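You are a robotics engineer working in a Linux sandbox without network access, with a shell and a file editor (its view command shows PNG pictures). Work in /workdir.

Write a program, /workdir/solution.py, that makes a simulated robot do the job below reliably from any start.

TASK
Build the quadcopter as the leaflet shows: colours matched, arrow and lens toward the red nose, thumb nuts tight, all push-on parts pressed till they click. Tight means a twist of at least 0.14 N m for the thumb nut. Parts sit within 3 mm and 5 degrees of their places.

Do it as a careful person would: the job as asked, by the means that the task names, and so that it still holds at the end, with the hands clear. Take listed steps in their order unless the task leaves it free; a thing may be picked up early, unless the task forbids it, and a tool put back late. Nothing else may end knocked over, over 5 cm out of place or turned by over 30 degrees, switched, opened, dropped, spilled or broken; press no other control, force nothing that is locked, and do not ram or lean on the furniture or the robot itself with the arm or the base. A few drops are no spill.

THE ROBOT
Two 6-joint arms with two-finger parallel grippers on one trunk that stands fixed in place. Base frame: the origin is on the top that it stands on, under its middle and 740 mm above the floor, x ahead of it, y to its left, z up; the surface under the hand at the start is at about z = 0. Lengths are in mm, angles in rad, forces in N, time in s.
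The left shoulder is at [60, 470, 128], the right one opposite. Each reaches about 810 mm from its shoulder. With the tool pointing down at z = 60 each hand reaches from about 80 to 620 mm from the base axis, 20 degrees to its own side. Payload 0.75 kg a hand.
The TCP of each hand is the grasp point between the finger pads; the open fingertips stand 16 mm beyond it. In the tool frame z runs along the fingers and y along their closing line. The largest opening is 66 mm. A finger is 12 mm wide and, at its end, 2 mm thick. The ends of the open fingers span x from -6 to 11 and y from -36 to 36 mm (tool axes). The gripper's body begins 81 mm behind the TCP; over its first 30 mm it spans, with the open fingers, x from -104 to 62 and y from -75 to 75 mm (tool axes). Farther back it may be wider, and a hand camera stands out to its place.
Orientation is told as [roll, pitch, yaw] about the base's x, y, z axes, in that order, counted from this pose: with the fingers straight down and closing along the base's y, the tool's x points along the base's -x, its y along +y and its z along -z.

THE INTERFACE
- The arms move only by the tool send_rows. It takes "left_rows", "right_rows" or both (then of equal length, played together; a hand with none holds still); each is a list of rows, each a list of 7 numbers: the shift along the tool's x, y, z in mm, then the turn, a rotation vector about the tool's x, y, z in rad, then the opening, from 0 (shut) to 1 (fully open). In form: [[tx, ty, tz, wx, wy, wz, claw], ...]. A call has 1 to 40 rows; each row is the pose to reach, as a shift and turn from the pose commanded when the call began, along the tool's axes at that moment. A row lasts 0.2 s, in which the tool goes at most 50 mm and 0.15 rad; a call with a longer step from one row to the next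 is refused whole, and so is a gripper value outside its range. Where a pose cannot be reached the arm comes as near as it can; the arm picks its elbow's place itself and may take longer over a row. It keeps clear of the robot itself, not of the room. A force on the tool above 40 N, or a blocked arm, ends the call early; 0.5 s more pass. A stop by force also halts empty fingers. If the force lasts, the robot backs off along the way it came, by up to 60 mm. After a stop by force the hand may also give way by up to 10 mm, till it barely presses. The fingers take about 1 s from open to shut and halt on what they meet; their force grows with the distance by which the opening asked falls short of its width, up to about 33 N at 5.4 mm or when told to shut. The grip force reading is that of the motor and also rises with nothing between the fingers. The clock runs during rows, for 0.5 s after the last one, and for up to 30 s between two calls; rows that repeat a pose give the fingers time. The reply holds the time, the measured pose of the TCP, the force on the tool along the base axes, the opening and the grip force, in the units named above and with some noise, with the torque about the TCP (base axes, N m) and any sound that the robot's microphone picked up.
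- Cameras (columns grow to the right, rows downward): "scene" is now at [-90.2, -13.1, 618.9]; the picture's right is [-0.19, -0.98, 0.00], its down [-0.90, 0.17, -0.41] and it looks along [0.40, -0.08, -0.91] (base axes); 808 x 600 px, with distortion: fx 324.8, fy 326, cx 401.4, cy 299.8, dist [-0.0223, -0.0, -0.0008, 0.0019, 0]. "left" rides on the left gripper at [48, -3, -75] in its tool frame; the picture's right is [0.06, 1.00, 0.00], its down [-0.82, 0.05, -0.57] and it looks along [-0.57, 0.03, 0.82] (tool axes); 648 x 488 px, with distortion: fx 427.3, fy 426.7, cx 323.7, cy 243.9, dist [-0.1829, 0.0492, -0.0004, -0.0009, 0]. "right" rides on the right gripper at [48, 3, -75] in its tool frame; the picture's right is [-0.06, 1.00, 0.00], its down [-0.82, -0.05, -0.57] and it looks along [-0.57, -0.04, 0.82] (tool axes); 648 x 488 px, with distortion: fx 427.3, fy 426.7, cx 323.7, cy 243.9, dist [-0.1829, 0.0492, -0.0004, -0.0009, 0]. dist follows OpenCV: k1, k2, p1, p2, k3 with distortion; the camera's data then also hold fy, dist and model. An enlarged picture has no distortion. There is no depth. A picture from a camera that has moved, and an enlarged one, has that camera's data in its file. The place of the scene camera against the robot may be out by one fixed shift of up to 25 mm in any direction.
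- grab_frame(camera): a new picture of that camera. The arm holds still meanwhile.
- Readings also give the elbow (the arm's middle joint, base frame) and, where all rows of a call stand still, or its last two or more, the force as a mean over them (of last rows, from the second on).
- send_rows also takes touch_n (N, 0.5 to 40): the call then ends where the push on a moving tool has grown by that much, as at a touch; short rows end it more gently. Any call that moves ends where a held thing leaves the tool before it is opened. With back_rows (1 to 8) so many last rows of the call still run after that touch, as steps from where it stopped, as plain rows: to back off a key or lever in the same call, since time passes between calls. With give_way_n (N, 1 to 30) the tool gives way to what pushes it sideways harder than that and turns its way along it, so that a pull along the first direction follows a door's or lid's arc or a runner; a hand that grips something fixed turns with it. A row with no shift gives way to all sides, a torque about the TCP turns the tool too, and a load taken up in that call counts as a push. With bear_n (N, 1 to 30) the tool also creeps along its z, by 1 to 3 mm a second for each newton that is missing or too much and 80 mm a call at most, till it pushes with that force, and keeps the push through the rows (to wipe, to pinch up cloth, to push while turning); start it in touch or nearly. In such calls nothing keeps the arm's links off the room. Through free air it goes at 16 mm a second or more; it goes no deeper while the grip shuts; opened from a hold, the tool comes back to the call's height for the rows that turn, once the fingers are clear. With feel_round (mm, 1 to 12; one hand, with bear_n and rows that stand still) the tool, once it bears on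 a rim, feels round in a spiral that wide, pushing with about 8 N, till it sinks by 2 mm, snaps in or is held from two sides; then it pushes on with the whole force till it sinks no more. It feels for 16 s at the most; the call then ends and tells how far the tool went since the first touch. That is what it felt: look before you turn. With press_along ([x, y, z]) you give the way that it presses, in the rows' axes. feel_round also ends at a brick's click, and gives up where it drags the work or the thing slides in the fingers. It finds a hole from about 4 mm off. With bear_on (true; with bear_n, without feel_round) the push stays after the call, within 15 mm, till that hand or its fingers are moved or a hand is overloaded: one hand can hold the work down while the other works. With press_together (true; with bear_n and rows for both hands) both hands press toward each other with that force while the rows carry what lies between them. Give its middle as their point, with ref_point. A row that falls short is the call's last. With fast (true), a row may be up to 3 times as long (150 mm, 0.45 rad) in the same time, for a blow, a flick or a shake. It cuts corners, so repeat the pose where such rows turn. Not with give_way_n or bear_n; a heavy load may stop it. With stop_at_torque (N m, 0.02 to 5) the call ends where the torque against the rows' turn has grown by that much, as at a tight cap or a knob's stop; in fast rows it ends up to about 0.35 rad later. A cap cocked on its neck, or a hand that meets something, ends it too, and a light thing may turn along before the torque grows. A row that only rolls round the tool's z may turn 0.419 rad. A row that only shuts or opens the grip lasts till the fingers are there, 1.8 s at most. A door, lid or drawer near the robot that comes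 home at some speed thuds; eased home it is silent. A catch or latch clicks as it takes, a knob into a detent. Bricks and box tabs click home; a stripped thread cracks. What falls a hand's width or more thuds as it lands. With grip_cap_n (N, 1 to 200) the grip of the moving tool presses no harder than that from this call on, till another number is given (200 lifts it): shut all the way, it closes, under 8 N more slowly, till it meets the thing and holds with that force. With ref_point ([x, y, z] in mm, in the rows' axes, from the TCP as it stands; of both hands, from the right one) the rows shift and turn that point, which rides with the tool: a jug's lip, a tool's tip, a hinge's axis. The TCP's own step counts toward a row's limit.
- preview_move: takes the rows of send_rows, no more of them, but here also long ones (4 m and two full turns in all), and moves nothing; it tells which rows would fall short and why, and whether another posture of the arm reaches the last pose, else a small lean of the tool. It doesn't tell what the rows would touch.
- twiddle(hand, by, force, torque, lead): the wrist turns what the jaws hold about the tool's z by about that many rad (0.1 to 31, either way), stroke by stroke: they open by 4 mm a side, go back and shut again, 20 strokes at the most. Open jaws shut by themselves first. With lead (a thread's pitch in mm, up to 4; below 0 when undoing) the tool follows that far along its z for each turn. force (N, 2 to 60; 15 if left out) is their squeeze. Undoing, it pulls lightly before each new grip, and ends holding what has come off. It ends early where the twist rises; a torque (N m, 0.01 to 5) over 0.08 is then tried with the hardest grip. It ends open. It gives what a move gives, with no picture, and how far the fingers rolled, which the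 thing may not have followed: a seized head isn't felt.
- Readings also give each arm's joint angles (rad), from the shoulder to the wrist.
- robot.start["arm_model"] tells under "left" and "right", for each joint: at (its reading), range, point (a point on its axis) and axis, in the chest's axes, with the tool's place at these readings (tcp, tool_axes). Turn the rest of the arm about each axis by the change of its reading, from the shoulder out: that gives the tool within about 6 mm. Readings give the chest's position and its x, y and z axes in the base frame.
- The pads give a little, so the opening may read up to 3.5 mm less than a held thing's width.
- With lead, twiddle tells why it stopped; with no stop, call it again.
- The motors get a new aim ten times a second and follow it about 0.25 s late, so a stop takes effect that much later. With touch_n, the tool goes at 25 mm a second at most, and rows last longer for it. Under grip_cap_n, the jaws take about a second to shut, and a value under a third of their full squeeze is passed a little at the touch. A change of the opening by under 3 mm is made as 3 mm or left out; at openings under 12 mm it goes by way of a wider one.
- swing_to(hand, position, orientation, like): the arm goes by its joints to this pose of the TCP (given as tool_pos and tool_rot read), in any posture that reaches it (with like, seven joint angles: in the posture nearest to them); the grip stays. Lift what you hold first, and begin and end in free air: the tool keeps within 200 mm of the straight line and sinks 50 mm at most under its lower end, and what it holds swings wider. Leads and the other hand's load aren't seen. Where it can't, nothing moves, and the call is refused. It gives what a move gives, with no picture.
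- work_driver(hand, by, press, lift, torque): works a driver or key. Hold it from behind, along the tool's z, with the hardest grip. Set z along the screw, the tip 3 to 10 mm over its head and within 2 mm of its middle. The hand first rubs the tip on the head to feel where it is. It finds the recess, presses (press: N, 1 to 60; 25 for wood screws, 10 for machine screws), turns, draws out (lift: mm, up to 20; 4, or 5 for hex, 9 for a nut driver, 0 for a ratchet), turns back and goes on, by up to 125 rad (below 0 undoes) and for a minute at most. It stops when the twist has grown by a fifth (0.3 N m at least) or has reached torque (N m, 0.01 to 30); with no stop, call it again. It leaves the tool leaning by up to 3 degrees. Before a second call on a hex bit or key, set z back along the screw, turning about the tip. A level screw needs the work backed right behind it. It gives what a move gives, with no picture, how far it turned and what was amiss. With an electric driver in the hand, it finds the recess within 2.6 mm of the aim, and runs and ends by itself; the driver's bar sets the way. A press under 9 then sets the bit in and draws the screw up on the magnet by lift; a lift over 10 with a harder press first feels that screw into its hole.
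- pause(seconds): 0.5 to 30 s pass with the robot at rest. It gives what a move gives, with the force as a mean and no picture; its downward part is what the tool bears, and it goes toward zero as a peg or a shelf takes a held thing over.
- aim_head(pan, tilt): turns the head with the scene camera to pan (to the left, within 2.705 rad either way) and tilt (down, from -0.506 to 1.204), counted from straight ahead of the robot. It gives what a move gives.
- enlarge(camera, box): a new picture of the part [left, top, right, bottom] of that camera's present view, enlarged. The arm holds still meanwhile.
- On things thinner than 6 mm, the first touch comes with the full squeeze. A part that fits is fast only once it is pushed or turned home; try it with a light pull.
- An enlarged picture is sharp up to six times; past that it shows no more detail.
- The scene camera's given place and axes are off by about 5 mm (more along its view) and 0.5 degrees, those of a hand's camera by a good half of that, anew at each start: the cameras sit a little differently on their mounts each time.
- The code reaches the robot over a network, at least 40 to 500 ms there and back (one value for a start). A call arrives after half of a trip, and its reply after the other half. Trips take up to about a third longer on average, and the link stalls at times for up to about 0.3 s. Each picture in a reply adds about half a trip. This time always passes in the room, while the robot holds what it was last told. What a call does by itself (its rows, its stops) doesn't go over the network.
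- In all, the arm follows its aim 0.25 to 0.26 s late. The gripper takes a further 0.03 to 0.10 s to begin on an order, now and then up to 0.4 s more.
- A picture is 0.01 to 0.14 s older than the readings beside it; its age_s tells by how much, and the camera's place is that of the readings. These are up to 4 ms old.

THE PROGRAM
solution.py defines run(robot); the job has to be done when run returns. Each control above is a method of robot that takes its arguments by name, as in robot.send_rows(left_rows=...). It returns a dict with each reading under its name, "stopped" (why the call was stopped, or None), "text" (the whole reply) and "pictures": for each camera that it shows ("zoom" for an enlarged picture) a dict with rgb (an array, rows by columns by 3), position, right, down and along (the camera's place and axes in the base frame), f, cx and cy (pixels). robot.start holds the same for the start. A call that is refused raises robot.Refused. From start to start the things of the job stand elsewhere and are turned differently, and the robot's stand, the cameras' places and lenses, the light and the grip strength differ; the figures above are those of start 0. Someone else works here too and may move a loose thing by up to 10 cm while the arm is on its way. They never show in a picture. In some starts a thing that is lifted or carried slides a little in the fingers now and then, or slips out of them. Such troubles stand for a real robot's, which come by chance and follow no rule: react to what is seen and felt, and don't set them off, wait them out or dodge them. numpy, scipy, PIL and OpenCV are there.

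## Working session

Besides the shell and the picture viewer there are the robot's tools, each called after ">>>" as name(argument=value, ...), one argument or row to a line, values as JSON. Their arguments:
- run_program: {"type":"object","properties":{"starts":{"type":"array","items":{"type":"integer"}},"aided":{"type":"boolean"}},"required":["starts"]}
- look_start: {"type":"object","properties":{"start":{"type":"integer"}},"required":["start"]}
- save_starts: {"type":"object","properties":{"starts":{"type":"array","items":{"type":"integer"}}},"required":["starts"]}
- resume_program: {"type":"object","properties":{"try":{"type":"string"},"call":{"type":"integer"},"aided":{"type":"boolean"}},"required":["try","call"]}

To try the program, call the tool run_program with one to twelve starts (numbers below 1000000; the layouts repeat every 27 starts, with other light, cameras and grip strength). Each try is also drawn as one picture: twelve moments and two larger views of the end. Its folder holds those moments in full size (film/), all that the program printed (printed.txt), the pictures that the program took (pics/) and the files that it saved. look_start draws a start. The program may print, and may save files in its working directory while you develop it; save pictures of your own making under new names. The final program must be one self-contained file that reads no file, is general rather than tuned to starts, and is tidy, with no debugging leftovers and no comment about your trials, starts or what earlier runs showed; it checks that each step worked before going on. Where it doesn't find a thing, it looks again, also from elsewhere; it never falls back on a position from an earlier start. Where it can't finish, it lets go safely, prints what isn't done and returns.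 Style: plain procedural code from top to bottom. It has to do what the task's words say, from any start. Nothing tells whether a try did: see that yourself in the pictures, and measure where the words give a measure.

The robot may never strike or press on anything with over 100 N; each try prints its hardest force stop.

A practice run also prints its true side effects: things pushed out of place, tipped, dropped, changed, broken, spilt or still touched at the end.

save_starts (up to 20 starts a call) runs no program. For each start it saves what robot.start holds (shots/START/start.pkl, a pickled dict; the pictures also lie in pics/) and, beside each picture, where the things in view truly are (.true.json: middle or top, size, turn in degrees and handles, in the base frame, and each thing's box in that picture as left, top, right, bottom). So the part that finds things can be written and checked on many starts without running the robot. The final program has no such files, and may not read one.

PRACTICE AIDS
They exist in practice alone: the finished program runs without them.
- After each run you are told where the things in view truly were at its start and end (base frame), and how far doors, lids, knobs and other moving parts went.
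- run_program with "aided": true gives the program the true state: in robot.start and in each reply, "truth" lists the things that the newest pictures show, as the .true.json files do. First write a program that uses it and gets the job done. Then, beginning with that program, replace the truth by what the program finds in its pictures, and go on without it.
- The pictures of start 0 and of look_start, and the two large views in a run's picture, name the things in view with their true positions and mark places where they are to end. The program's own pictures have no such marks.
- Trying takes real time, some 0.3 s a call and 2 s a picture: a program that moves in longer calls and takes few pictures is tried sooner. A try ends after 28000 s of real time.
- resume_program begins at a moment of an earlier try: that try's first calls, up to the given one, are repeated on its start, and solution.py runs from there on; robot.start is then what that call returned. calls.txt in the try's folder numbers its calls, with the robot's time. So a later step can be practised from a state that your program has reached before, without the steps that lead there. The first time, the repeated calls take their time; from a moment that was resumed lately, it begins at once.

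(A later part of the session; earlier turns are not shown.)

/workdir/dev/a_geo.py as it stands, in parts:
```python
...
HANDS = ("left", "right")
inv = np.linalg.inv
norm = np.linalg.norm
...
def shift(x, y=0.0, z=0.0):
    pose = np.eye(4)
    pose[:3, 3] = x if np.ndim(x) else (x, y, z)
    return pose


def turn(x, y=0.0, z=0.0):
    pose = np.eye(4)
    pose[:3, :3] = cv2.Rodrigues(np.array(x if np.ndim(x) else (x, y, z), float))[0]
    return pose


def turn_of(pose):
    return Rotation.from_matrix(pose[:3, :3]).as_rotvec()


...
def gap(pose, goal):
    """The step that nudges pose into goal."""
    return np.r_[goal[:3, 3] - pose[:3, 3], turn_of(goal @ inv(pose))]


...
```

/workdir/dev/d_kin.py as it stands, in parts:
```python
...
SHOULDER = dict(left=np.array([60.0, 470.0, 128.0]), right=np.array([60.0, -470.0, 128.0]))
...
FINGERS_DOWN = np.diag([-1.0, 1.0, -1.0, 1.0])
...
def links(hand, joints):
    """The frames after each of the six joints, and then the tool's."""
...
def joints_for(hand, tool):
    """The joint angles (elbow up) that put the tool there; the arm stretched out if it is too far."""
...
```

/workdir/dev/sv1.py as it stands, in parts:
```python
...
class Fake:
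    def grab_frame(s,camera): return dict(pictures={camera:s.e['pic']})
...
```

```bash
cd /workdir/dev; cat d_kin.py e_parts.py f_find.py
```

```text
# ---------------------------------------------------------------- the arms

SHOULDER = dict(left=np.array([60.0, 470.0, 128.0]), right=np.array([60.0, -470.0, 128.0]))
UPPER_ARM, FOREARM, WRIST_TO_TCP = np.array([59.55, 0.0, 300.0]), 300.0, 200.0
FINGERS_DOWN = np.diag([-1.0, 1.0, -1.0, 1.0])
JOINT_AXES = np.array([UP, (0, 1, 0), (0, 1, 0), UP, (0, 1, 0), UP])
JOINT_LOW = np.array([-3.05, -1.81, 0.04, -3.05, -1.83, -3.05])
JOINT_HIGH = np.array([3.05, 1.22, 3.10, 3.05, 2.19, 3.05])


def links(hand, joints):
    """The frames after each of the six joints, and then the tool's."""
    offsets = (SHOULDER[hand], (0, 0, 0), UPPER_ARM, FOREARM * UP, (0, 0, 0), (0, 0, 0))
    frames = [np.eye(4)]
    for offset, axis, angle in zip(offsets, JOINT_AXES, joints):
        frames.append(frames[-1] @ shift(offset) @ turn(axis * angle))
    return frames[1:] + [frames[-1] @ shift(0, 0, WRIST_TO_TCP)]


def jacobian(hand, joints):
    frames = links(hand, joints)
    axes = np.array([frame[:3, :3] @ axis for frame, axis in zip(frames, JOINT_AXES)])
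    return np.c_[np.cross(axes, [frames[6][:3, 3] - frame[:3, 3] for frame in frames[:6]]), axes].T


def joints_for(hand, tool):
    """The joint angles (elbow up) that put the tool there; the arm stretched out if it is too far."""
    x, y, z = tool[:3, 3] - WRIST_TO_TCP * tool[:3, 2] - SHOULDER[hand]
    upper, span = norm(UPPER_ARM), norm((x, y, z))
    bend = np.arccos(np.clip((span ** 2 - upper ** 2 - FOREARM ** 2) / (2 * upper * FOREARM), -1, 1))
    lean = np.arctan2(np.hypot(x, y), z) - np.arctan2(FOREARM * np.sin(bend), upper + FOREARM * np.cos(bend))
    waist, crank = np.arctan2(y, x), np.arctan2(UPPER_ARM[0], UPPER_ARM[2])
    w = (turn(0, 0, waist) @ turn(0, lean + bend, 0)).T @ tool
    return np.array([waist, lean - crank, bend + crank, np.arctan2(w[1, 2], w[0, 2]),
                     np.arccos(np.clip(w[2, 2], -1, 1)), np.arctan2(w[2, 1], -w[2, 0])])


def lever(offset):
    """Carries a small shift and turn over to a point at this offset."""
    matrix = np.eye(6)
    matrix[:3, 3:] = np.cross(offset, np.eye(3))
    return matrix


def weight_levers(hand, joints):
    """The levers (in 100 mm) by which the hand's weight turns each joint."""
    return -(lever(-120 * links(hand, joints)[6][:3, 2]) @ jacobian(hand, joints))[2] / 100


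# ---------------------------------------------------------------- the parts

STUD_CIRCLE, MOTOR_REACH, DECK_TOP = 48.0, 62.0, 21.0
CORNERS = [turn(0, 0, PI / 4 + k * PI / 2) for k in range(4)]
CORNER_COLOURS = ("purple", "orange", "purple", "orange")
FINGER = [(9.25, -0.06, 15.75), (9.25, 1.49, 15.75), (-0.78, -0.06, 15.75), (-0.78, 1.49, 15.75),
          (19.5, 5.7, -40.8), (19.5, 29.7, -40.8), (-28.7, 7.75, -60.8), (-28.7, 60, -60.8)]


def capsule(x0, x1, r, z0, z1, bevel=0.0):
    end = drum(r, z0, z1, x1, 0, bevel)
    return np.vstack([end[end[:, 0] > x1 - 0.01], block(x0, x1, -r, r, z0, z1, bevel)])


def rounded(x0, x1, y, corner, z0, z1):
    return slab([(x + side * corner * a, y - corner * b) for x, side in ((x0, 1), (x1, -1))
                 for a, b in ((0, 1), (0.3, 0.3), (1, 0))], z0, z1)


def fingers(opening, colour="finger"):
    return [solid([(x, side * (opening / 2 + y), z) for x, y, z in FINGER], colour) for side in (-1, 1)]


def body_shape(_):
    shape = [(slab([(29.8, 14), (14, 29.8), (-29.8, 14), (-14, 29.8)], 2.75, 8), "black"),
             (slab([(30.5, 12.8), (61.9, 12.8), (81.7, 0.01)], 3.5, 7.4), "red"), (drum(15, 0, 2.75), "vague")]
    for corner, colour in zip(CORNERS, CORNER_COLOURS):
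        shape += [(apply(corner, points), name) for points, name in (
            (capsule(20, 47.9, 13.8, 2.75, 8, 0.5), "black"),
            (block(33, 55, 9.4, 12.45, 8, 12, 0.6), colour), (block(33, 55, -12.45, -9.4, 8, 12, 0.6), colour),
            (lathe([(2.5, 8), (2.5, 27.8), (1.7, 28.8)], STUD_CIRCLE), "steel"))]
    return shape


def arm_shape(colour):
    x = MOTOR_REACH
    return [(block(-10, x, -9.05, 9.05, 0, 9.05, 0.5), colour), (drum(14.2, 0, 9.05, x, 0, 0.5), colour),
            (drum(5, -8, 0, x, 0, 0.5), colour), (drum(11, 9.05, 13.1, x), "vague"),
            (drum(12.95, 13.1, 28.2, x, 0, 1.05), "black"), (lathe([(2.5, 28.2), (2.5, 34.5), (1.5, 36.2)], x), "steel"),
            (drum(3.08, 9.05, 9.07), "hole"), (block(20, x - 11, -2.6, 2.6, 9.05, 10.2), "vague")]


def deck_shape(_):
    shape = []
    for z0, z1, colour in ((3.95, 4, "grey"), (0, 3.95, "side")):
        shape += [(rounded(-74.2, 60, 21.95, 6.2, z0, z1), colour), (block(-22, 22, -27.9, 27.9, z0, z1), colour),
                  (apply(turn(0, 0, PI), capsule(50, 84.8, 9.85, z0, z1)), colour)]
        shape += [(apply(corner, capsule(20, 47.8, 9.8, z0, z1)), colour) for corner in CORNERS]
    shape += [(apply(corner, drum(3.18, 4, 4.02, STUD_CIRCLE)), "hole") for corner in CORNERS]
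    for x, length, width, top in ((0, 17.85, 17.85, 8), (47, 12.8, 12.8, 8), (-48, 23, 17.9, 14)):
        shape += [(block(x - length, x + length, -width, width, 4, top - 0.05), "wall"),
                  (block(x - length, x + length, -width, width, top - 0.05, top), "top")]
    return shape + [(lathe([(2.4, 4), (2.4, 10.6), (1.4, 12.1)], -85), "yellow")]


def nut_shape(_):
    return [(drum(7, 0, 3), "side"), (drum(9.8, 3, 13), "side"),
            (drum(9.7, 13, 13.02), "top"), (drum(2.85, 13.02, 13.04), "hole")]


def controller_shape(_):
    return [(block(-15, 15, -15, 15, 0, 8.7, 0.8), "black"), (block(-15, 15, -15, 15, 8.7, 13.2, 0.4), "green"),
            (slab([(12.05, 0.01), (2, 8.2)], 13.2, 13.3), "white"), (slab([(-8.05, 3.05), (2, 3.05)], 13.2, 13.3), "white")]


def canopy_shape(_):
    return [(np.vstack([rounded(-half, half, half, 3.1, z0, z1)
                        for half, z0, z1 in ((21, 0, 15.7), (17.8, 21, 21), (10.25, 24.2, 24.2))]), "yellow")]


def battery_shape(_):
    return [(block(-20, 20, -14.9, 14.9, 0, 25.9, 1.9), "blue")]


def camera_shape(_):
    lens = lathe([(6.4, 10), (6.4, 17.6), (4.9, 19.1)])
    return [(block(-10, 10, -10, 10, 0, 22, 1.2), "red"), (apply(shift(0, 0, 14) @ turn(0, PI / 2, 0), lens), "black")]


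def antenna_shape(_):
    return [(drum(8, 0, 8.9, bevel=0.5), "black"), (drum(7.95, 8.9, 15.9, bevel=1.2), "black"),
            (drum(2.1, 15.9, 36.3), "black"), (drum(6.85, 36.3, 46, bevel=1.1), "black")]


def propeller_shape(colour):
    twist = turn(0.36 if colour == "orange" else -0.36, 0, 0)
    blade = apply(shift(0, 0, 5.6) @ twist, slab([(6, 1.85), (14, 6.45), (27, 7.9), (41, 6.25), (50, 2.5)], -0.5, 0.5))
    hub = lathe([(7.45, 0), (7.45, 10.85), (6.9, 14.3), (4.75, 16.9), (0.5, 17.75)])
    return [(hub, colour), (blade, colour), (blade * (-1, -1, 1), colour)]


SHAPES = dict(body=body_shape, arm=arm_shape, deck=deck_shape, nut=nut_shape, controller=controller_shape,
              canopy=canopy_shape, battery=battery_shape, camera=camera_shape, antenna=antenna_shape,
              propeller=propeller_shape)
# kind, the colour that it is looked for by, how many there are
KIT = [("body", "red", 1), ("arm", "orange", 2), ("arm", "purple", 2), ("deck", "grey", 1), ("nut", "top", 4),
       ("controller", "green", 1), ("canopy", "yellow", 1), ("battery", "blue", 1), ("camera", "red", 1),
       ("antenna", "black", 1), ("propeller", "orange", 2), ("propeller", "purple", 2)]
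# the turn about its z after which a part looks the same, where that is not a full one
SYMMETRY = dict(nut=0, antenna=0, canopy=PI / 2, battery=PI, propeller=PI)


def resting(solids, tilt):
    """The pose of a part that lies on the table at this tilt, with its middle over the origin."""
    points = apply(tilt, np.vstack([s["points"] for s in solids]))
    return shift(-(points.min(0) + points.max(0)) * (0.5, 0.5, 0) - UP * points[:, 2].min()) @ tilt


def new_part(kind, colour):
    solids = [solid(points, name) for points, name in SHAPES[kind](colour)]
    rest = resting(solids, turn(0, dict(arm=-0.1, antenna=PI / 2 + 0.035).get(kind, 0), 0))
    points = np.vstack([s["points"] for s in solids])
    middle = (points.min(0) + points.max(0)) / 2
    return dict(kind=kind, colour=colour, solids=solids, upright=rest, rest=rest, middle=middle,
                radius=norm(points - middle, axis=1).max(), place="table", pose=None, merit=0.0)


# ---------------------------------------------------------------- searching a picture

def silhouette(things, lens, size):
    """Paints solids, the highest last; gives the running number of the solid at each pixel, or -1."""
    canvas = np.full(size, -1, np.int16)
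    for number, (points, _) in sorted(enumerate(things), key=lambda thing: thing[1][1]):
        cv2.fillConvexPoly(canvas, cv2.convexHull(np.round(lens(points) * 16).astype(np.int32)), number, cv2.LINE_8, 4)
    return canvas


def hidden_pixels(pic, things):
    """Where in the picture the things, given in the camera's frame, block the view."""
    mask = np.zeros(pic["rgb"].shape[:2], np.float32)
    rows, cols = np.mgrid[0:mask.shape[0]:4, 0:mask.shape[1]:4]
    hit = first_hits(things, to_rays(pic, np.c_[cols.ravel(), rows.ravel()]))[1] >= 0
    mask[::4, ::4] = hit.reshape(rows.shape)
    return cv2.dilate(mask, np.ones((11, 11)))


def colour_maps(rgb, colours):
    """For each colour, how well the pixels agree with it, from -1 to 1."""
    mat = likeness(rgb, "mat")
    plain = dict(hole=likeness(rgb, "black"), vague=0.5 + 0 * mat, side=0.7 - 0.4 * mat)
    return {c: 2 * (likeness(rgb, c) if c in HUES else plain.get(c, 1 - mat)).astype(np.float32) - 1 for c in colours}


def scan(shot, part, poses, reach):
    """Tries the poses, each shifted by up to reach mm; gives (score, pose) pairs, the best first."""
    pic, camera = shot["pics"][0], shot["camera"]
    centres = np.array([apply(pose, part["middle"]) for pose in poses])
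    centre = centres.mean(0)
    along = unit(centre - camera[:3, 3])
    right = unit(np.cross(camera[:3, 1], along))
    view = shift(camera[:3, 3])
    view[:3, :3] = np.c_[right, np.cross(along, right), along]
    distance = norm(centre - camera[:3, 3])
    grain = max(part["radius"] / 22, 0.7 * distance / pic["f"])
    half = int((1.15 * part["radius"] + norm(centres - centre, axis=1).max()) / grain) + 4
    slack = int(reach / grain) + 1
    rows, cols = np.mgrid[-half - slack:half + slack + 1, -half - slack:half + slack + 1] * grain
    rays = np.dstack([cols, rows, distance + 0 * rows]) @ (camera[:3, :3].T @ view[:3, :3]).T
    rays = np.clip(rays[..., :2] / np.maximum(rays[..., 2:], 1), -1.3, 1.3)
    pixels = to_pixels(pic, rays).astype(np.float32)
    rgb = cv2.remap(pic["rgb"], pixels, None, cv2.INTER_LINEAR) * pic["gain"]
    known = 1 - cv2.remap(shot["hidden"], pixels, None, cv2.INTER_LINEAR, borderValue=1)
    colours = [s["colour"] for s in part["solids"]]
    maps = {c: m * known for c, m in colour_maps(rgb, {*colours, "mat"}).items()}
    to_view, results = inv(view), []

    def lens(points):
        seen = apply(to_view, points)
        return seen[:, :2] / seen[:, 2:] * distance / grain + half

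    for pose in poses:
        placed = [apply(pose, s["points"]) for s in part["solids"]]
        canvas = silhouette([(p, p[:, 2].max()) for p in placed], lens, (2 * half + 1,) * 2)
        inside = (canvas >= 0).astype(np.float32)
        masks = {c: np.isin(canvas, [i for i, name in enumerate(colours) if name == c]).astype(np.float32)
                 for c in set(colours)}
        masks["mat"] = cv2.dilate(inside, np.ones((7, 7))) - inside
        weights = {c: np.sqrt(m.sum()) * (c != "vague") for c, m in masks.items()}
        score = sum(cv2.matchTemplate(maps[c], masks[c], cv2.TM_CCORR) / weight
                    for c, weight in weights.items() if weight) / sum(weights.values())
        row, col = np.unravel_index(score.argmax(), score.shape)
        ray = view[:3, :3] @ ((col - slack) * grain, (row - slack) * grain, distance)
        moved = camera[:3, 3] + ray * (centre[2] - camera[2, 3]) / ray[2] - centre
        results.append((float(score.max()), shift(moved) @ pose))
    return sorted(results, key=lambda result: -result[0])


def all_turns(part, spot, rest):
    """The part resting over the spot, turned every way that looks different."""
    period = SYMMETRY.get(part["kind"], 2 * PI) if rest[2, 2] ** 2 > 0.8 else 2 * PI
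    return [shift(spot[0], spot[1]) @ turn(0, 0, yaw) @ rest for yaw in np.arange(0, period + 0.01, PI / 12)[:-1 if period else 1]]


def blobs(shot, colour):
    """Patches of a colour that lie on the mat: their places on the table and their areas."""
    pic, camera = shot["pics"][0], shot["camera"]
    small = cv2.resize(pic["rgb"], None, fx=0.5, fy=0.5, interpolation=cv2.INTER_AREA) * pic["gain"]
    free = shot["hidden"][::2, ::2] == 0
    if "mat" not in shot:
        shot["mat"] = (likeness(small, "mat") > 0.5) & free
    mask = ((colour_maps(small, [colour])[colour] > 0) & free).astype(np.uint8)
    count, labels, stats, middles = cv2.connectedComponentsWithStats(cv2.morphologyEx(mask, cv2.MORPH_CLOSE, np.ones((3, 3))))
    found = []
    for k in np.flatnonzero(stats[1:, 4] > 5) + 1:
        ray = np.r_[to_rays(pic, middles[k] * 2 + 0.5)[0], 1]
        way = camera[:3, :3] @ ray
        depth = (12 - camera[2, 3]) / min(way[2], -0.01)
        spot, area = camera[:3, 3] + way * depth, stats[k, 4] * (2 * depth / pic["f"]) ** 2
        if -60 < spot[0] < 760 and abs(spot[1]) < 760 and 50 < area < 15000:
            blob = (labels == k).astype(np.uint8)
            around = (cv2.dilate(blob, np.ones((3, 3)), iterations=int(4 * pic["f"] / depth) + 1) > blob) & free
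            if shot["mat"][around].sum() > 0.25 * around.sum():
                found.append((spot, area))
    return found


# the area in mm2 that a part shows of the colour it is looked for by
AREAS = dict(body=(300, 1800), arm=(250, 3000), deck=(1500, 15000), nut=(50, 700), controller=(200, 1600),
             canopy=(500, 4000), battery=(400, 3500), camera=(150, 1400), antenna=(80, 1200), propeller=(200, 2200))


def sightings(shot, part):
    """Everything in the picture that looks like the part: (score, pose) pairs, the best first."""
    low, high = AREAS[part["kind"]]
    found = []
    for spot, area in blobs(shot, part["colour"]):
        if low < area < high:
            anchor = apply(part["rest"], (52, 0, 0)) * (1, 1, 0) if part["kind"] == "body" else np.zeros(3)
            poses = all_turns(part, spot, shift(-anchor) @ part["rest"])
            found.append(scan(shot, part, poses, 0.5 * part["radius"] + 4)[0])
    found.sort(key=lambda result: -result[0])
    return [(score, pose) for k, (score, pose) in enumerate(found)
            if all(norm(apply(pose, part["middle"]) - apply(other, part["middle"])) > 15 for _, other in found[:k])]
```

```bash
cd /workdir/dev; cat g_map.py h_world.py e6.py off.py
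```

```text
# ---------------------------------------------------------------- the map

# An arm's error terms, with their usual values and spreads: six joint offsets, the sag of four joints,
# the fingers' place on the wrist, the stand's place, and a remainder that holds near one posture only.
ERROR_USUAL = np.r_[0, 0.003, 0, 0, 0, 0, 0, 0.001, 0.02, 0, -0.6, 0, -0.4, 0, 0, 0, 0, 1.3, 0, 0, np.zeros(6)]
ERROR_SPREAD = np.r_[0.012, 0.008, 0.006, 0.035, 0.028, 0.02, 0.001, 0.001, 0.04, 0.005,
                     0.4, 0.3, 1.2, 0.003, 0.003, 5, 2.5, 1.2, 0.003, 0.007, [0.6] * 3, [0.003] * 3]
TERMS = dict(left=np.arange(26), right=np.arange(26, 52))


def tool_reading(w, hand):
    pose = shift(w["reply"][hand + "_tool_pos"])
    pose[:3, :3] = Rotation.from_euler("xyz", w["reply"][hand + "_tool_rot"]).as_matrix()
    return pose @ FINGERS_DOWN


def joint_reading(w, hand):
    return joints_for(hand, tool_reading(w, hand))


def fading(w, hand, joints):
    return np.exp(-norm((joints - w["looked"][hand]) * (1, 1, 1, 1, 1, 0.3)) / 0.7)


def true_tool(w, hand, joints=None):
    """Where the tool truly is when the joints read so."""
    joints = joint_reading(w, hand) if joints is None else joints
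    terms = w["error"][TERMS[hand]]
    sag = np.r_[0, terms[6:10] * weight_levers(hand, joints)[1:5], 0]
    tool = links(hand, joints + terms[:6] + sag)[6] @ nudged(np.eye(4), np.r_[terms[10:15], 0])
    stand = lever(tool[:3, 3] - SHOULDER[hand])[:, :5]
    return nudged(tool, stand @ terms[15:20] + fading(w, hand, joints) * terms[20:])


def error_slopes(hand, joints):
    """How the true tool pose changes with each error term."""
    slopes, tool = jacobian(hand, joints), links(hand, joints)[6]
    return np.c_[slopes, (slopes * weight_levers(hand, joints))[:, 1:5], np.kron(np.eye(2), tool[:3, :3])[:, :5],
                 lever(tool[:3, 3] - SHOULDER[hand])[:, :5], np.eye(6)]


def reading_for(w, hand, tool):
    """What the arm reads when the tool is truly there."""
    reading = tool
    for _ in range(4):
        joints = joints_for(hand, reading)
        reading = tool @ inv(true_tool(w, hand, joints)) @ links(hand, joints)[6]
    return reading


def doubt(w, part, spread):
    """Loosens the map's hold on a part by this spread (mm, rad)."""
    w["cov"][part["slot"], part["slot"]] += np.square(spread)


def put_on_map(w, part, pose, rest=None, spread=(50, 50, 0.15, 0.003, 0.003, 0.5)):
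    """Enters a part as resting on the table about there."""
    part["rest"] = part["upright"] if rest is None else rest
    middle = apply(pose, part["middle"])
    flat = turn(0, 0, yaw_of(pose @ inv(part["rest"]))) @ part["rest"]
    part["pose"] = shift((middle - apply(flat, part["middle"])) * (1, 1, 0)) @ flat
    w["cov"][part["slot"]] = w["cov"][:, part["slot"]] = 0
    doubt(w, part, spread)


def lying(w, *but):
    """The parts known to lie on the table, the drone among them."""
    return [part for part in w["parts"] if part["pose"] is not None and not any(part is other for other in but)]


def surprise(w, shot, part, seen):
    """A sighting's departure from the map, the slopes of that departure, and its covariance."""
    slopes = np.zeros((6, len(w["cov"])))
    slopes[:, part["slot"]] = np.eye(6)
    slopes[:, TERMS[shot["hand"]]] = (-lever(part["pose"][:3, 3] - shot["tool"][:3, 3])
                                      @ error_slopes(shot["hand"], shot["joints"]))
    return gap(part["pose"], seen), slopes, slopes @ w["cov"] @ slopes.T


def learn(w, shot, part, seen, information):
    """Folds a sighting into the map and the arm's error terms, unless it fits neither."""
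    sight = apply(seen, part["middle"]) - shot["camera"][:3, 3]
    noise = np.diag(np.square([0.1] * 3 + [0.002 + 0.1 / part["radius"]] * 3))
    noise[:3, :3] += np.outer(sight, sight) * (0.002 + 0.1 / part["radius"]) ** 2
    miss, slopes, cov = surprise(w, shot, part, seen)
    weight = np.linalg.solve(np.eye(6) + information @ (noise + cov), information)
    if miss @ weight @ miss > 60:
        return False
    gain = w["cov"] @ slopes.T @ weight / max(1, miss @ weight @ miss / 15)
    step = gain @ miss
    w["cov"] = w["cov"] - gain @ slopes @ w["cov"]
    w["cov"] = (w["cov"] + w["cov"].T) / 2
    w["error"] += step[:len(w["error"])]
    for other in lying(w):
        other["pose"] = nudged(other["pose"], step[other["slot"]])
    shot["tool"] = true_tool(w, shot["hand"], shot["joints"])
    shot["camera"] = shot["tool"] @ w["mount"][shot["hand"]]
    return True


# ---------------------------------------------------------------- looking

def camera_pose(raw):
    pose = shift(raw["position"])
    pose[:3, :3] = Rotation.from_matrix(np.array([raw["right"], raw["down"], raw["along"]]).T).as_matrix()
    return pose


def find_mount(w, hand, raw):
    """The camera's true place on the tool, from the fingers in its picture; None if they aren't made out."""
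    given = inv(camera_pose(raw)) @ tool_reading(w, hand)
    tool, quality, _, _ = fit([picture(raw)], np.eye(4), fingers(w["reply"][hand + "_opening"], "black"), given,
                              [3, 3, 3, 0.004, 0.004, 0.004], reaches=(40, 25, 14, 6, 3))
    return inv(tool), quality


def take_shot(w, hand, zoom_on=None, span=45.0):
    """A picture by the hand's camera and, if a point is given, an enlarged one of the span around it."""
    joints = joint_reading(w, hand)
    fade, remainder = fading(w, hand, joints), TERMS[hand][20:]
    w["error"][remainder] *= fade
    w["cov"][remainder] *= fade
    w["cov"][:, remainder] *= fade
    w["cov"][remainder, remainder] += (1.02 - fade ** 2) * ERROR_SPREAD[20:] ** 2
    w["looked"][hand] = joints
    tool = true_tool(w, hand)
    pic = picture(w["robot"].grab_frame(camera=hand)["pictures"][hand])
    jaws = fingers(w["reply"][hand + "_opening"])
    shot = dict(hand=hand, joints=joints, tool=tool, camera=tool @ w["mount"][hand], pics=[pic], jaws=jaws)
    shot["hidden"] = hidden_pixels(pic, [(jaws, inv(w["mount"][hand]))])
    if zoom_on is not None:
        seen = apply(inv(shot["camera"]), zoom_on)
        size = np.array(pic["rgb"].shape[1::-1])
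        half = size * min(0.5, span * pic["f"] / seen[2] / size[1])
        middle = np.clip(to_pixels(pic, seen[:2] / seen[2]), half, size - half)
        box = [int(edge) for edge in (*(middle - half), *(middle + half))]
        shot["pics"].append(dict(picture(w["robot"].enlarge(camera=hand, box=box)["pictures"]["zoom"]), gain=pic["gain"]))
    return shot


def in_the_way(w, shot, part):
    """The things that may hide the part or stand behind it, as (solids, pose) pairs."""
    things = [(shot["jaws"], shot["tool"])]
    held = w["held"][shot["hand"]]
    if held is not None and held is not part:
        things.append((held["solids"], shot["tool"] @ held["grip"]))
    where = shot["tool"][:3, 3] if held is part else (w["body"]["pose"] if part["pose"] is None else part["pose"])[:3, 3]
    return things + [(other["solids"], other["pose"]) for other in lying(w, part)
                     if norm(other["pose"][:2, 3] - where[:2]) < other["radius"] + part["radius"] + 40]


def in_view(shot, point, margin=15):
    seen = apply(inv(shot["camera"]), point)
    if seen[2] < 20 or norm(seen[:2]) > 1.2 * seen[2]:
        return False
    col, row = to_pixels(shot["pics"][0], seen[:2] / seen[2])
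    return in_frame(shot["pics"][0], np.array([col, row]), margin) and not shot["hidden"][int(row), int(col)]


def refine(w, shot, part, pose, reaches=(10, 5, 3)):
    """Fits a part's outline, starting from this pose; gives the pose, the fit's quality and its information."""
    others, spread = in_the_way(w, shot, part), [10, 10, 10, 0.07, 0.07, 0.15]
    found, quality, count, information = fit(shot["pics"][:1], shot["camera"], part["solids"], pose, spread, others, reaches)
    if len(shot["pics"]) > 1:
        found, quality, count, information = fit(shot["pics"], shot["camera"], part["solids"], found, spread, others,
                                                 (6, 4), prior=pose)
    return found, quality * min(1, count / 20), information


def observe(w, shot, part, reach=0.0):
    """Checks that a part lies where the map has it, give or take reach mm, and improves the map by it."""
    pose = part["pose"]
    if reach:
        score, pose = scan(shot, part, [pose], reach)[0]
        if score < 0.25:
            return False
    pose, quality, information = refine(w, shot, part, pose)
    return quality > 0.4 and learn(w, shot, part, pose, information)


def alike(part, other):
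    return (part["kind"], part["colour"]) == (other["kind"], other["colour"])


def nearest_look(part, pose):
    """Of the poses in which the part looks as it does in this one, that nearest to its pose on the map."""
    period = SYMMETRY.get(part["kind"], 2 * PI)
    twist = yaw_of(inv(pose) @ part["pose"])
    return pose @ turn(0, 0, twist - wrapped(twist, period) if period else twist)


def part_of_another(part, pose, others):
    """Whether what looks like this part is rather a piece of a larger one; others are (part, pose) pairs."""
    return any(other["radius"] > part["radius"]
               and depth_in(other["solids"], apply(inv(place) @ pose, [part["middle"]])) > -7 for other, place in others)


def take_stock(w, shot):
    """Enters all that a picture shows of the loose parts into the map."""
    loose = [part for part in w["parts"] if part["place"] == "table"]
    found = []
    for k, part in enumerate(loose):
        if not any(alike(part, other) for other in loose[:k]):
            for score, pose in sightings(shot, part):
                if score > 0.3:
                    pose, quality, _, information = fit(shot["pics"][:1], shot["camera"], part["solids"], pose,
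                                                        [15, 15, 15, 0.08, 0.08, 0.2], [(shot["jaws"], shot["tool"])],
                                                        (10, 5, 3))
                    if score * quality > (0.37 if part["kind"] == "nut" else 0.24):
                        found.append((score * quality, part, pose, information))
    camera, matched = shot["camera"], []
    for merit, sample, pose, information in sorted(found, key=lambda f: -f[1]["radius"] - f[0]):
        pose = shot["camera"] @ inv(camera) @ pose
        twins = [part for part in loose if alike(part, sample) and not any(part is other for other in matched)]
        if not twins or part_of_another(sample, pose, [(other, other["pose"]) for other in lying(w)]):
            continue
        part = min(twins, key=lambda twin: np.inf if twin["pose"] is None else norm(twin["pose"][:2, 3] - pose[:2, 3]))
        if part["pose"] is None or not learn(w, shot, part, nearest_look(part, pose), information):
            if part["pose"] is None or norm(apply(part["pose"], part["middle"]) - apply(pose, part["middle"])) > 18:
                part = min(twins, key=lambda twin: twin["merit"])
            if merit < part["merit"]:
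                continue
            put_on_map(w, part, pose)
            learn(w, shot, part, pose, information)
        part["merit"] = max(part["merit"], merit)
        matched.append(part)
    for part in lying(w):
        if part_of_another(part, part["pose"], [(other, other["pose"]) for other in matched]):
            part.update(pose=None, merit=0.0)


def new_world(robot):
    """All that is known at the start."""
    parts = [new_part(kind, colour) for kind, colour, count in KIT for _ in range(count)]
    for k, part in enumerate(parts):
        part["slot"] = 52 + 6 * k + np.arange(6)
    w = dict(robot=robot, reply=robot.start, parts=parts, body=parts[0], error=np.tile(ERROR_USUAL, 2),
             cov=np.diag(np.r_[ERROR_SPREAD, ERROR_SPREAD, np.zeros(6 * len(parts))] ** 2))
    w["aim"] = {hand: tool_reading(w, hand) for hand in HANDS}
    w["looked"] = {hand: joint_reading(w, hand) for hand in HANDS}
    w["mount"] = {hand: find_mount(w, hand, robot.start["pictures"][hand])[0] for hand in HANDS}
    w["claw"], w["held"] = dict.fromkeys(HANDS, 1.0), dict.fromkeys(HANDS)
    w["drag"] = {hand: np.zeros(6) for hand in HANDS}
    return w


def tool_of(r,h):
    T=shift(r[h+'_tool_pos']); T[:3,:3]=Rotation.from_euler('xyz',r[h+'_tool_rot']).as_matrix(); return T@FINGERS_DOWN
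def aim(h,waist,r,z,tilt,roll):
    return shift(*SHOULDER[h][:2],0)@turn(0,0,waist)@shift(r,0,z)@turn(0,-tilt,0)@FINGERS_DOWN@turn(0,0,roll)
def run(robot):
    W=dict(r=robot.start,cmd={h:tool_of(robot.start,h) for h in HANDS}); log=[]
    def go(h,T):
        a,b=joints_for(h,W['cmd'][h]),joints_for(h,T)
        n=1
        while True:
            P=[links(h,a+(b-a)*k/n)[6] for k in range(n+1)]
            if all(norm(gap(p,q)[:3])<45 and norm(gap(p,q)[3:])<.14 for p,q in zip(P,P[1:])): break
            n+=1
        P=P[1:]+[P[-1]]
        for i in range(0,len(P),20):
            C=inv(W['cmd'][h]); rows=[[*map(float,(C@p)[:3,3]),*map(float,turn_of(C@p)),1.] for p in P[i:i+20]]
            W['r']=robot.send_rows(**{h+'_rows':rows}); W['cmd'][h]=P[i:i+20][-1]
            if W['r']['stopped'] or 'out of reach' in W['r']['text']: print(h,T[:3,3].round(),W['r']['stopped'],[l for l in W['r']['text'].split('\n') if 'reach' in l]); W['cmd'][h]=tool_of(W['r'],h); return
    def shot(h,tag):
        g=robot.grab_frame(camera=h); p=dict(g['pictures'][h])
        log.append(dict(tag=tag,cam=h,pic=p,r={k:v for k,v in W['r'].items() if k not in('pictures','truth')},cmd=W['cmd'][h],truth=g.get('truth')))
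    t0=time.time()
    for h in HANDS: log.append(dict(tag='start',cam=h,pic=dict(robot.start['pictures'][h]),r={k:v for k,v in robot.start.items() if k not in('pictures','truth')},cmd=W['cmd'][h],truth=robot.start.get('truth')))
    for h in HANDS: go(h,aim(h,0,280,260,0,0))
    for h,s in zip(HANDS,(-1,1)):
        for wa,r,t in ((-15,420,35),(25,420,35),(62,430,35),(78,270,35),(35,260,30),(-10,260,30)):
            go(h,aim(h,s*np.radians(wa),r,330,np.radians(t),-s*2.95)); shot(h,'survey')
        for wa,r,z,t,ro in ((10,330,130,0,-2),(40,380,110,0,-1),(66,480,110,0,0),(60,400,110,0,1.5),(30,300,110,0,.5),(25,480,110,0,2.5)):
            go(h,aim(h,s*np.radians(wa),r,z,np.radians(t),s*ro)); shot(h,'low')
        go(h,aim(h,0,280,260,0,0))
    print(time.time()-t0)
    pickle.dump(log,open('log.pkl','wb'))
import pickle,glob,time,json
exec(''.join(open('/workdir/dev/'+f).read() for f in ('a_geo.py','b_solid.py','c_colour.py','c_see.py','d_kin.py','e_parts.py','f_find.py','g_map.py','h_world.py')))
from mont import mont
np.set_printoptions(precision=2,suppress=True,linewidth=170)
def camT(p):
    T=np.eye(4); R=np.array([p['right'],p['down'],p['along']]).T; u,_,v=np.linalg.svd(R); T[:3,:3]=u@v; T[:3,3]=p['position']; return T
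def toolT(r,h):
    T=np.eye(4); T[:3,:3]=Rotation.from_euler('xyz',r[h+'_tool_rot']).as_matrix()@np.diag([-1.,1,-1]); T[:3,3]=r[h+'_tool_pos']; return T
def draw(pic,solids,T,others=(),img=None,col=(255,255,0)):
    I=np.ascontiguousarray(np.clip(pic['rgb'],0,255).astype(np.uint8)[:,:,::-1]) if img is None else img
    r=outline(pic,solids,T,others,3)
    for q in to_pixels(pic,r['rays']): cv2.circle(I,(int(round(q[0]*4)),int(round(q[1]*4))),3,col,-1,cv2.LINE_AA,2)
    return I
NAMES={'drone body':'body','motor arm':'arm','top deck':'deck','flight controller':'controller','canopy':'canopy','battery pack':'battery','drone camera':'camera','antenna':'antenna','propeller':'propeller','thumb nut':'nut'}
def truth_of(L):
    out=[]
    for e in L:
        for t in e['truth'] or []:
            if t['name'] in NAMES and not any(o['name']==t['name'] and np.hypot(*np.subtract(o['centre'],t['centre'])[:2])<3 for o in out): out.append(t)
    return out
def mounts(L):
    M={}
    for e in L[:2]:
        h=e['cam']; a=picture(e['pic']); a['gain']=white_balance(a['rgb']); N=inv(camT(e['pic']))@toolT(e['r'],h)
        T,q,n,_=fit([a],np.eye(4),fingers(66,'black'),N,[3,3,3,.004,.004,.004],(),(40,25,14,6,3)); M[h]=inv(T)
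    return M
def shot_of(e,M):
    h=e['cam']; a=picture(e['pic']); a['gain']=white_balance(a['rgb']); tool=toolT(e['r'],h)
    F=fingers(e['r'][h+'_opening'])
    return dict(pics=[a],camera=tool@M[h],hidden=hidden_pixels(a,[(F,inv(M[h]))]),tool=tool,others=[(F,tool)])
PARTS=[new_part(k,c) for k,c,n in KIT]
```

```bash
cd /workdir/dev; cat sv1.py mont.py; ls /workdir /workdir/runs /workdir/shots | head -80; cat /workdir/runs/012_start0/printed.txt | head -30; head -c 1500 /workdir/runs/012_start0/calls.txt
```

```text
from off import *
import sys
class Fake:
    def grab_frame(s,camera): return dict(pictures={camera:s.e['pic']})
def work(f):
    L=pickle.load(open(f,'rb')); R=Fake(); R.start=dict(L[0]['r'],pictures={e['cam']:e['pic'] for e in L[:2]})
    w=new_world(R); TR=truth_of(L); t0=time.time(); out=[f]
    def rep():
        E=[]
        for t in TR:
            c=[apply(p['pose'],p['middle'])[:2]-t['centre'][:2] for p in lying(w) if p['kind']==NAMES[t['name']]]
            E.append(min(c,key=norm) if c else [99,99])
        out.append(f"lost {[p['kind'] for p in w['parts'] if p['pose'] is None]} err {np.round(norm(E,axis=1)).astype(int)} merit {min((round(p['merit'],2),p['kind']) for p in lying(w))} t {time.time()-t0:.0f}")
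    for e in L[2:]:
        if e['tag']=='survey': R.e=e; w['reply']=e['r']; take_stock(w,take_shot(w,e['cam']))
    rep()
    for e in L[2:]:
        if e['tag']=='low':
            R.e=e; w['reply']=e['r']; s=take_shot(w,e['cam']); o=[]
            for p in lying(w):
                if in_view(s,apply(p['pose'],p['middle'])) and norm(p['pose'][:3,3]-s['camera'][:3,3])<330:
                    a=inv(s['camera'])@p['pose']; ok=observe(w,s,p,12); b=inv(s['camera'])@p['pose']
                    o.append(p['kind'][:4]+('%.1f'%norm(a[:3,3]-b[:3,3]) if ok else '-X'))
            out.append(e['cam'][0]+' '+' '.join(o))
    rep()
    return '\n'.join(out[:2]+[' | '.join(out[2:-1])]+out[-1:])
if __name__=='__main__':
    from multiprocessing import Pool
    cv2.setNumThreads(1)
    print('\n'.join(Pool(2).map(work,sorted(glob.glob(sys.argv[1])))))
import cv2,numpy as np,pickle
def mont(ims,cols=3,w=540,out='/tmp/m.png',labels=None):
    h=int(w*ims[0].shape[0]/ims[0].shape[1])
    I=[cv2.resize(i,(w,h),interpolation=cv2.INTER_AREA) for i in ims]
    if labels:
        for i,l in zip(I,labels): cv2.putText(i,str(l),(4,16),0,.5,(0,0,0),3); cv2.putText(i,str(l),(4,16),0,.5,(255,255,255),1)
    while len(I)%cols: I.append(I[0]*0)
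    cv2.imwrite(out,np.vstack([np.hstack(I[i:i+cols]) for i in range(0,len(I),cols)]))
def bgr(e): return np.ascontiguousarray(e['pic']['rgb'][:,:,::-1])
/workdir:
dev
pics
runs
shots
solution.py
start0

/workdir/runs:
002_start1
004_start5
005_start5
006_start5
007_start5
008_start5
009_start5
010_start5
011_start5
012_start0
012_start1
012_start2
012_start3
012_start4
012_start7

/workdir/shots:
0
1
10
11
12
13
14
15
16
17
18
19
2
20
21
22
23
24
25
26
3
4
5
6
7
8
9
33.61927270889282
1 4.0 s send_rows
2 5.7 s send_rows
3 10.5 s send_rows
4 11.8 s send_rows
5 12.2 s grab_frame
6 14.8 s send_rows
7 15.1 s grab_frame
8 17.9 s send_rows
9 18.1 s grab_frame
10 20.3 s send_rows
11 20.6 s grab_frame
12 23.0 s send_rows
13 23.4 s grab_frame
14 25.9 s send_rows
15 26.2 s grab_frame
16 28.9 s send_rows
17 29.2 s grab_frame
18 31.4 s send_rows
19 31.9 s grab_frame
20 34.2 s send_rows
21 34.5 s grab_frame
22 38.2 s send_rows
23 38.5 s grab_frame
24 40.9 s send_rows
25 41.3 s grab_frame
26 45.5 s send_rows
27 45.8 s grab_frame
28 50.0 s send_rows
29 54.9 s send_rows
30 56.2 s send_rows
31 56.5 s grab_frame
32 59.1 s send_rows
33 59.4 s grab_frame
34 62.0 s send_rows
35 62.4 s grab_frame
36 64.5 s send_rows
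37 64.9 s grab_frame
38 67.3 s send_rows
39 67.6 s grab_frame
40 70.0 s send_rows
41 70.3 s grab_frame
42 73.0 s send_rows
43 73.3 s grab_frame
44 75.5 s send_rows
45 75.8 s grab_frame
46 78.2 s send_rows
47 78.5 s grab_frame
48 82.1 s send_rows
49 82.6 s grab_frame
50 84.9 s send_rows
51 85.3 s grab_frame
52 89.5 s send_rows
53 89.8 s grab_frame
54 94.0 s send_rows
```

View /workdir/start0/pics/000_scene.png

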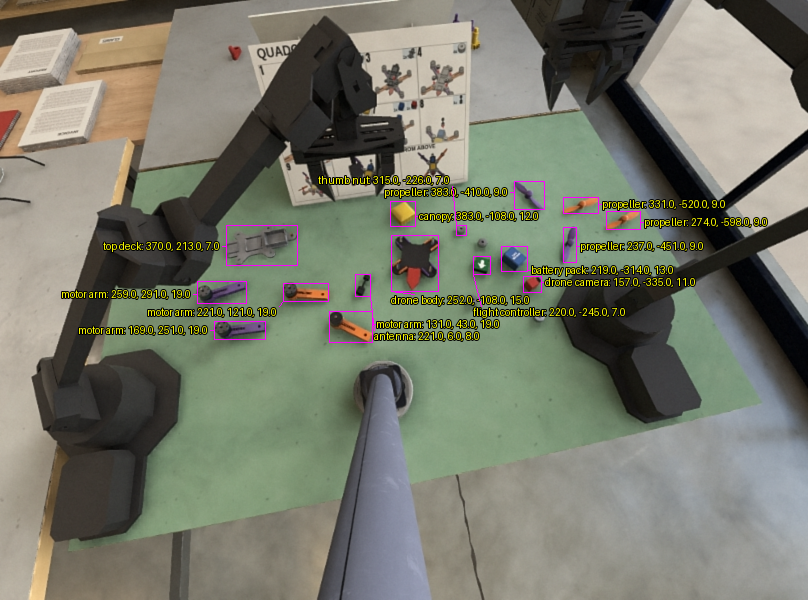

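```bash
cd /workdir; ls pics | head; ls runs/002_start1 runs/002_start1/pics | head -60; cat dev/lay.py; cat shots/0/pics/000_scene.true.json | head -c 3000
```

```text
runs/002_start1:
pics

runs/002_start1/pics:
000_left.json
000_left.png
000_right.json
000_right.png
000_scene.json
000_scene.png
import json,glob,numpy as np
def layout(s):
    out=[]
    for f in glob.glob(f'/workdir/shots/{s}/pics/*.true.json'):
        for t in json.load(open(f))['things']:
            if not any(o['name']==t['name'] and np.hypot(*np.subtract(o['centre'],t['centre'])[:2])<3 for o in out): out.append(t)
    return out
if __name__=='__main__':
  from collections import Counter
  for s in range(27):
    L=layout(s); far=[];near=[];base=[]
    for t in L:
        x,y,_=t['centre']; d=min(np.hypot(x-60,y-470),np.hypot(x-60,y+470)); p=np.hypot(x-20,y)
        n=t['name'].split()[-1][:4]
        if d>560: far.append(f'{n}({x:.0f},{y:.0f}){d:.0f}')
        if p<130: near.append(f'{n}({x:.0f},{y:.0f}){p:.0f}')
        if d<190: base.append(f'{n}({x:.0f},{y:.0f}){d:.0f}')
    b=[t for t in L if t['name']=='drone body']
    print(s,len(L),'body',b and b[0]['centre'][:2],'FAR',*far,'POLE',*near,'BASE',*base)
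{"time_s": 0.0, "things": [{"name": "drone body", "centre": [252.0, -108.0, 15.0], "size": [95.0, 130.0, 29.0], "yaw": -107.0, "tilt": 0, "foot_top_z": [0.0, 29.0], "box": [391, 235, 438, 291]}, {"name": "motor arm", "centre": [131.0, 43.0, 19.0], "size": [86.0, 28.0, 44.0], "yaw": 54.0, "tilt": 6, "foot_top_z": [-8.0, 45.0], "box": [329, 311, 372, 342]}, {"name": "motor arm", "centre": [169.0, 251.0, 19.0], "size": [86.0, 28.0, 44.0], "yaw": 90.0, "tilt": 6, "foot_top_z": [-8.0, 45.0], "box": [214, 321, 265, 339]}, {"name": "motor arm", "centre": [221.0, 121.0, 19.0], "size": [86.0, 28.0, 44.0], "yaw": 78.0, "tilt": 6, "foot_top_z": [-8.0, 45.0], "box": [283, 283, 328, 301]}, {"name": "motor arm", "centre": [259.0, 291.0, 19.0], "size": [86.0, 28.0, 44.0], "yaw": 104.0, "tilt": 6, "foot_top_z": [-8.0, 45.0], "box": [197, 281, 246, 303]}, {"name": "top deck", "centre": [370.0, 213.0, 7.0], "size": [87.0, 155.0, 14.0], "yaw": -177.0, "tilt": 0, "foot_top_z": [0.0, 14.0], "box": [226, 225, 297, 265]}, {"name": "flight controller", "centre": [220.0, -245.0, 7.0], "size": [30.0, 30.0, 13.0], "yaw": -118.0, "tilt": 0, "foot_top_z": [0.0, 13.0], "box": [473, 256, 490, 274]}, {"name": "canopy", "centre": [383.0, -108.0, 12.0], "size": [42.0, 42.0, 24.0], "yaw": -154.0, "tilt": 0, "foot_top_z": [0.0, 24.0], "box": [390, 201, 415, 226]}, {"name": "battery pack", "centre": [219.0, -314.0, 13.0], "size": [30.0, 40.0, 26.0], "yaw": -58.0, "tilt": 0, "foot_top_z": [0.0, 26.0], "box": [501, 246, 527, 271]}, {"name": "drone camera", "centre": [157.0, -335.0, 11.0], "size": [20.0, 29.0, 22.0], "yaw": 19.0, "tilt": 0, "foot_top_z": [0.0, 22.0], "box": [523, 276, 541, 292]}, {"name": "antenna", "centre": [221.0, 6.0, 8.0], "size": [16.0, 16.0, 46.0], "yaw": -30.0, "tilt": 92, "foot_top_z":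 [-1.0, 17.0], "box": [355, 274, 370, 296]}, {"name": "propeller", "centre": [274.0, -598.0, 9.0], "size": [100.0, 15.0, 18.0], "yaw": 107.0, "tilt": 0, "foot_top_z": [0.0, 18.0], "box": [606, 211, 640, 229]}, {"name": "propeller", "centre": [237.0, -451.0, 9.0], "size": [100.0, 15.0, 18.0], "yaw": 145.0, "tilt": 0, "foot_top_z": [0.0, 18.0], "box": [563, 227, 576, 262]}, {"name": "propeller", "centre": [331.0, -520.0, 9.0], "size": [100.0, 15.0, 18.0], "yaw": -78.0, "tilt": 0, "foot_top_z": [0.0, 18.0], "box": [563, 197, 598, 213]}, {"name": "propeller", "centre": [383.0, -410.0, 9.0], "size": [100.0, 15.0, 18.0], "yaw": -158.0, "tilt": 0, "foot_top_z": [0.0, 18.0], "box": [514, 181, 544, 209]}, {"name": "thumb nut", "centre": [315.0, -226.0, 7.0], "size": [20.0, 19.0, 13.0], "yaw": 107.0, "tilt": 0, "foot_top_z": [0.0, 13.0], "box": [456, 225, 466, 235]}]}
```

```bash
cd /workdir/dev; cat > e7.py <<'EOF'
import pickle,time
def tool_of(r,h):
    T=shift(r[h+'_tool_pos']); T[:3,:3]=Rotation.from_euler('xyz',r[h+'_tool_rot']).as_matrix(); return T@FINGERS_DOWN
def aim(h,waist,r,z,tilt,roll):
    return shift(*SHOULDER[h][:2],0)@turn(0,0,waist)@shift(r,0,z)@turn(0,-tilt,0)@FINGERS_DOWN@turn(0,0,roll)
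def run(robot):
    W=dict(r=robot.start,cmd={h:tool_of(robot.start,h) for h in HANDS}); log=[]
    def go(h,T):
        a,b=joints_for(h,W['cmd'][h]),joints_for(h,T)
        n=1
        while True:
            P=[links(h,a+(b-a)*k/n)[6] for k in range(n+1)]
            if all(norm(gap(p,q)[:3])<45 and norm(gap(p,q)[3:])<.14 for p,q in zip(P,P[1:])): break
            n+=1
        P=P[1:]+[P[-1]]
        for i in range(0,len(P),20):
            C=inv(W['cmd'][h]); rows=[[*map(float,(C@p)[:3,3]),*map(float,turn_of(C@p)),1.] for p in P[i:i+20]]
            W['r']=robot.send_rows(**{h+'_rows':rows}); W['cmd'][h]=P[i:i+20][-1]
            if W['r']['stopped'] or 'out of reach' in W['r']['text']: print(h,T[:3,3].round(),W['r']['stopped'],[l for l in W['r']['text'].split('\n') if 'reach' in l]); W['cmd'][h]=tool_of(W['r'],h); return
    def prev(h,*Ts):
        C=inv(W['cmd'][h]); rows=[[*map(float,(C@p)[:3,3]),*map(float,turn_of(C@p)),1.] for p in Ts]
        return robot.preview_move(**{h+'_rows':rows})
    for h in HANDS: go(h,aim(h,0,280,260,0,0))
    r=prev('right',aim('right',0,300,100,0,0)); print({k:v for k,v in r.items() if k not in('pictures','truth')})
    r=prev('right',aim('right',0,130,100,0,0),aim('right',0,130,20,0,0)); print({k:v for k,v in r.items() if k not in('pictures','truth')})
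    for rr in (130,160,190):
      for tilt in (0,-.26):
        o=[]
        for roll in (-2.9,-2.2,-1.5,-.75,0,.75):
            r=prev('right',aim('right',.15,rr,100,tilt,roll),aim('right',.15,rr,20,tilt,roll)); o.append(r['text']); 
        log.append((rr,tilt,o))
    for k,roll in enumerate((0,1.57,3.0)):
        go('right',aim('right',1.0,450,200,0,roll))
        go('left',aim('left',-.9,380,260,1.3,2.95) if k==0 else W['cmd']['left'])
        g=robot.grab_frame(camera='left'); log.append((g['pictures']['left'],tool_of(W['r'],'right')))
    pickle.dump(log,open('log.pkl','wb'))
EOF
cat a_geo.py d_kin.py e7.py > ../solution.py
```

```text
(no output)
```

>>> run_program(
  starts=[0],
  aided=true,
)

```text
start 0: the program ran to its end; ended at 40 s after 50 calls; force stops 0; side effects: none; picture: runs/013_start0/film.png
truly, at the start (base frame, mm): drone body middle [252.0, -108.0, 15.0], turned -107.0 degrees; motor arm middle [131.0, 43.0, 19.0], turned 54.0 degrees; motor arm middle [169.0, 251.0, 19.0], turned 90.0 degrees; motor arm middle [221.0, 121.0, 19.0], turned 78.0 degrees; motor arm middle [259.0, 291.0, 19.0], turned 104.0 degrees; top deck middle [370.0, 213.0, 7.0], turned -177.0 degrees; flight controller middle [220.0, -245.0, 7.0], turned -118.0 degrees; canopy middle [383.0, -108.0, 12.0], turned -154.0 degrees; battery pack middle [219.0, -314.0, 13.0], turned -58.0 degrees; drone camera middle [157.0, -335.0, 11.0], turned 19.0 degrees; antenna middle [221.0, 6.0, 8.0], turned -30.0 degrees; propeller middle [274.0, -598.0, 9.0], turned 107.0 degrees; propeller middle [237.0, -451.0, 9.0], turned 145.0 degrees; propeller middle [331.0, -520.0, 9.0], turned -78.0 degrees; propeller middle [383.0, -410.0, 9.0],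 turned -158.0 degrees; thumb nut middle [315.0, -226.0, 7.0], turned 107.0 degrees
truly, at the end (base frame, mm): drone body middle [252.0, -108.0, 15.0], turned -107.0 degrees; motor arm middle [131.0, 43.0, 19.0], turned 54.0 degrees; motor arm middle [169.0, 251.0, 19.0], turned 90.0 degrees; motor arm middle [221.0, 121.0, 19.0], turned 78.0 degrees; motor arm middle [259.0, 291.0, 19.0], turned 104.0 degrees; top deck middle [370.0, 213.0, 7.0], turned -177.0 degrees; flight controller middle [220.0, -245.0, 7.0], turned -118.0 degrees; canopy middle [383.0, -108.0, 12.0], turned -154.0 degrees; battery pack middle [219.0, -314.0, 13.0], turned -58.0 degrees; drone camera middle [157.0, -335.0, 11.0], turned 19.0 degrees; antenna middle [221.0, 6.0, 8.0], turned -30.0 degrees; propeller middle [274.0, -598.0, 9.0], turned 107.0 degrees; propeller middle [237.0, -451.0, 9.0], turned 145.0 degrees; propeller middle [331.0, -520.0, 9.0], turned -78.0 degrees; propeller middle [383.0, -410.0, 9.0], turned -158.0 degrees; thumb nut middle [315.0, -226.0, 7.0], turned 107.0 degrees
{'stopped': None, 'text': 'every row is in reach', 'every row is in reach': ''}
{'stopped': None, 'text': "right hand would fall short: row 2 (row 2: the arm would meet the robot's body; short by 21.0 mm and 0.0 rad; no clear posture reaches the last pose from here; it does with the tool turned by [-0.192, 0.192, 0.0] rad about the base axes)", 'right hand would fall short': "row 2 (row 2: the arm would meet the robot's body; short by 21.0 mm and 0.0 rad; no clear posture reaches the last pose from here; it does with the tool turned by [-0.192, 0.192, 0.0] rad about the base axes)"}
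```

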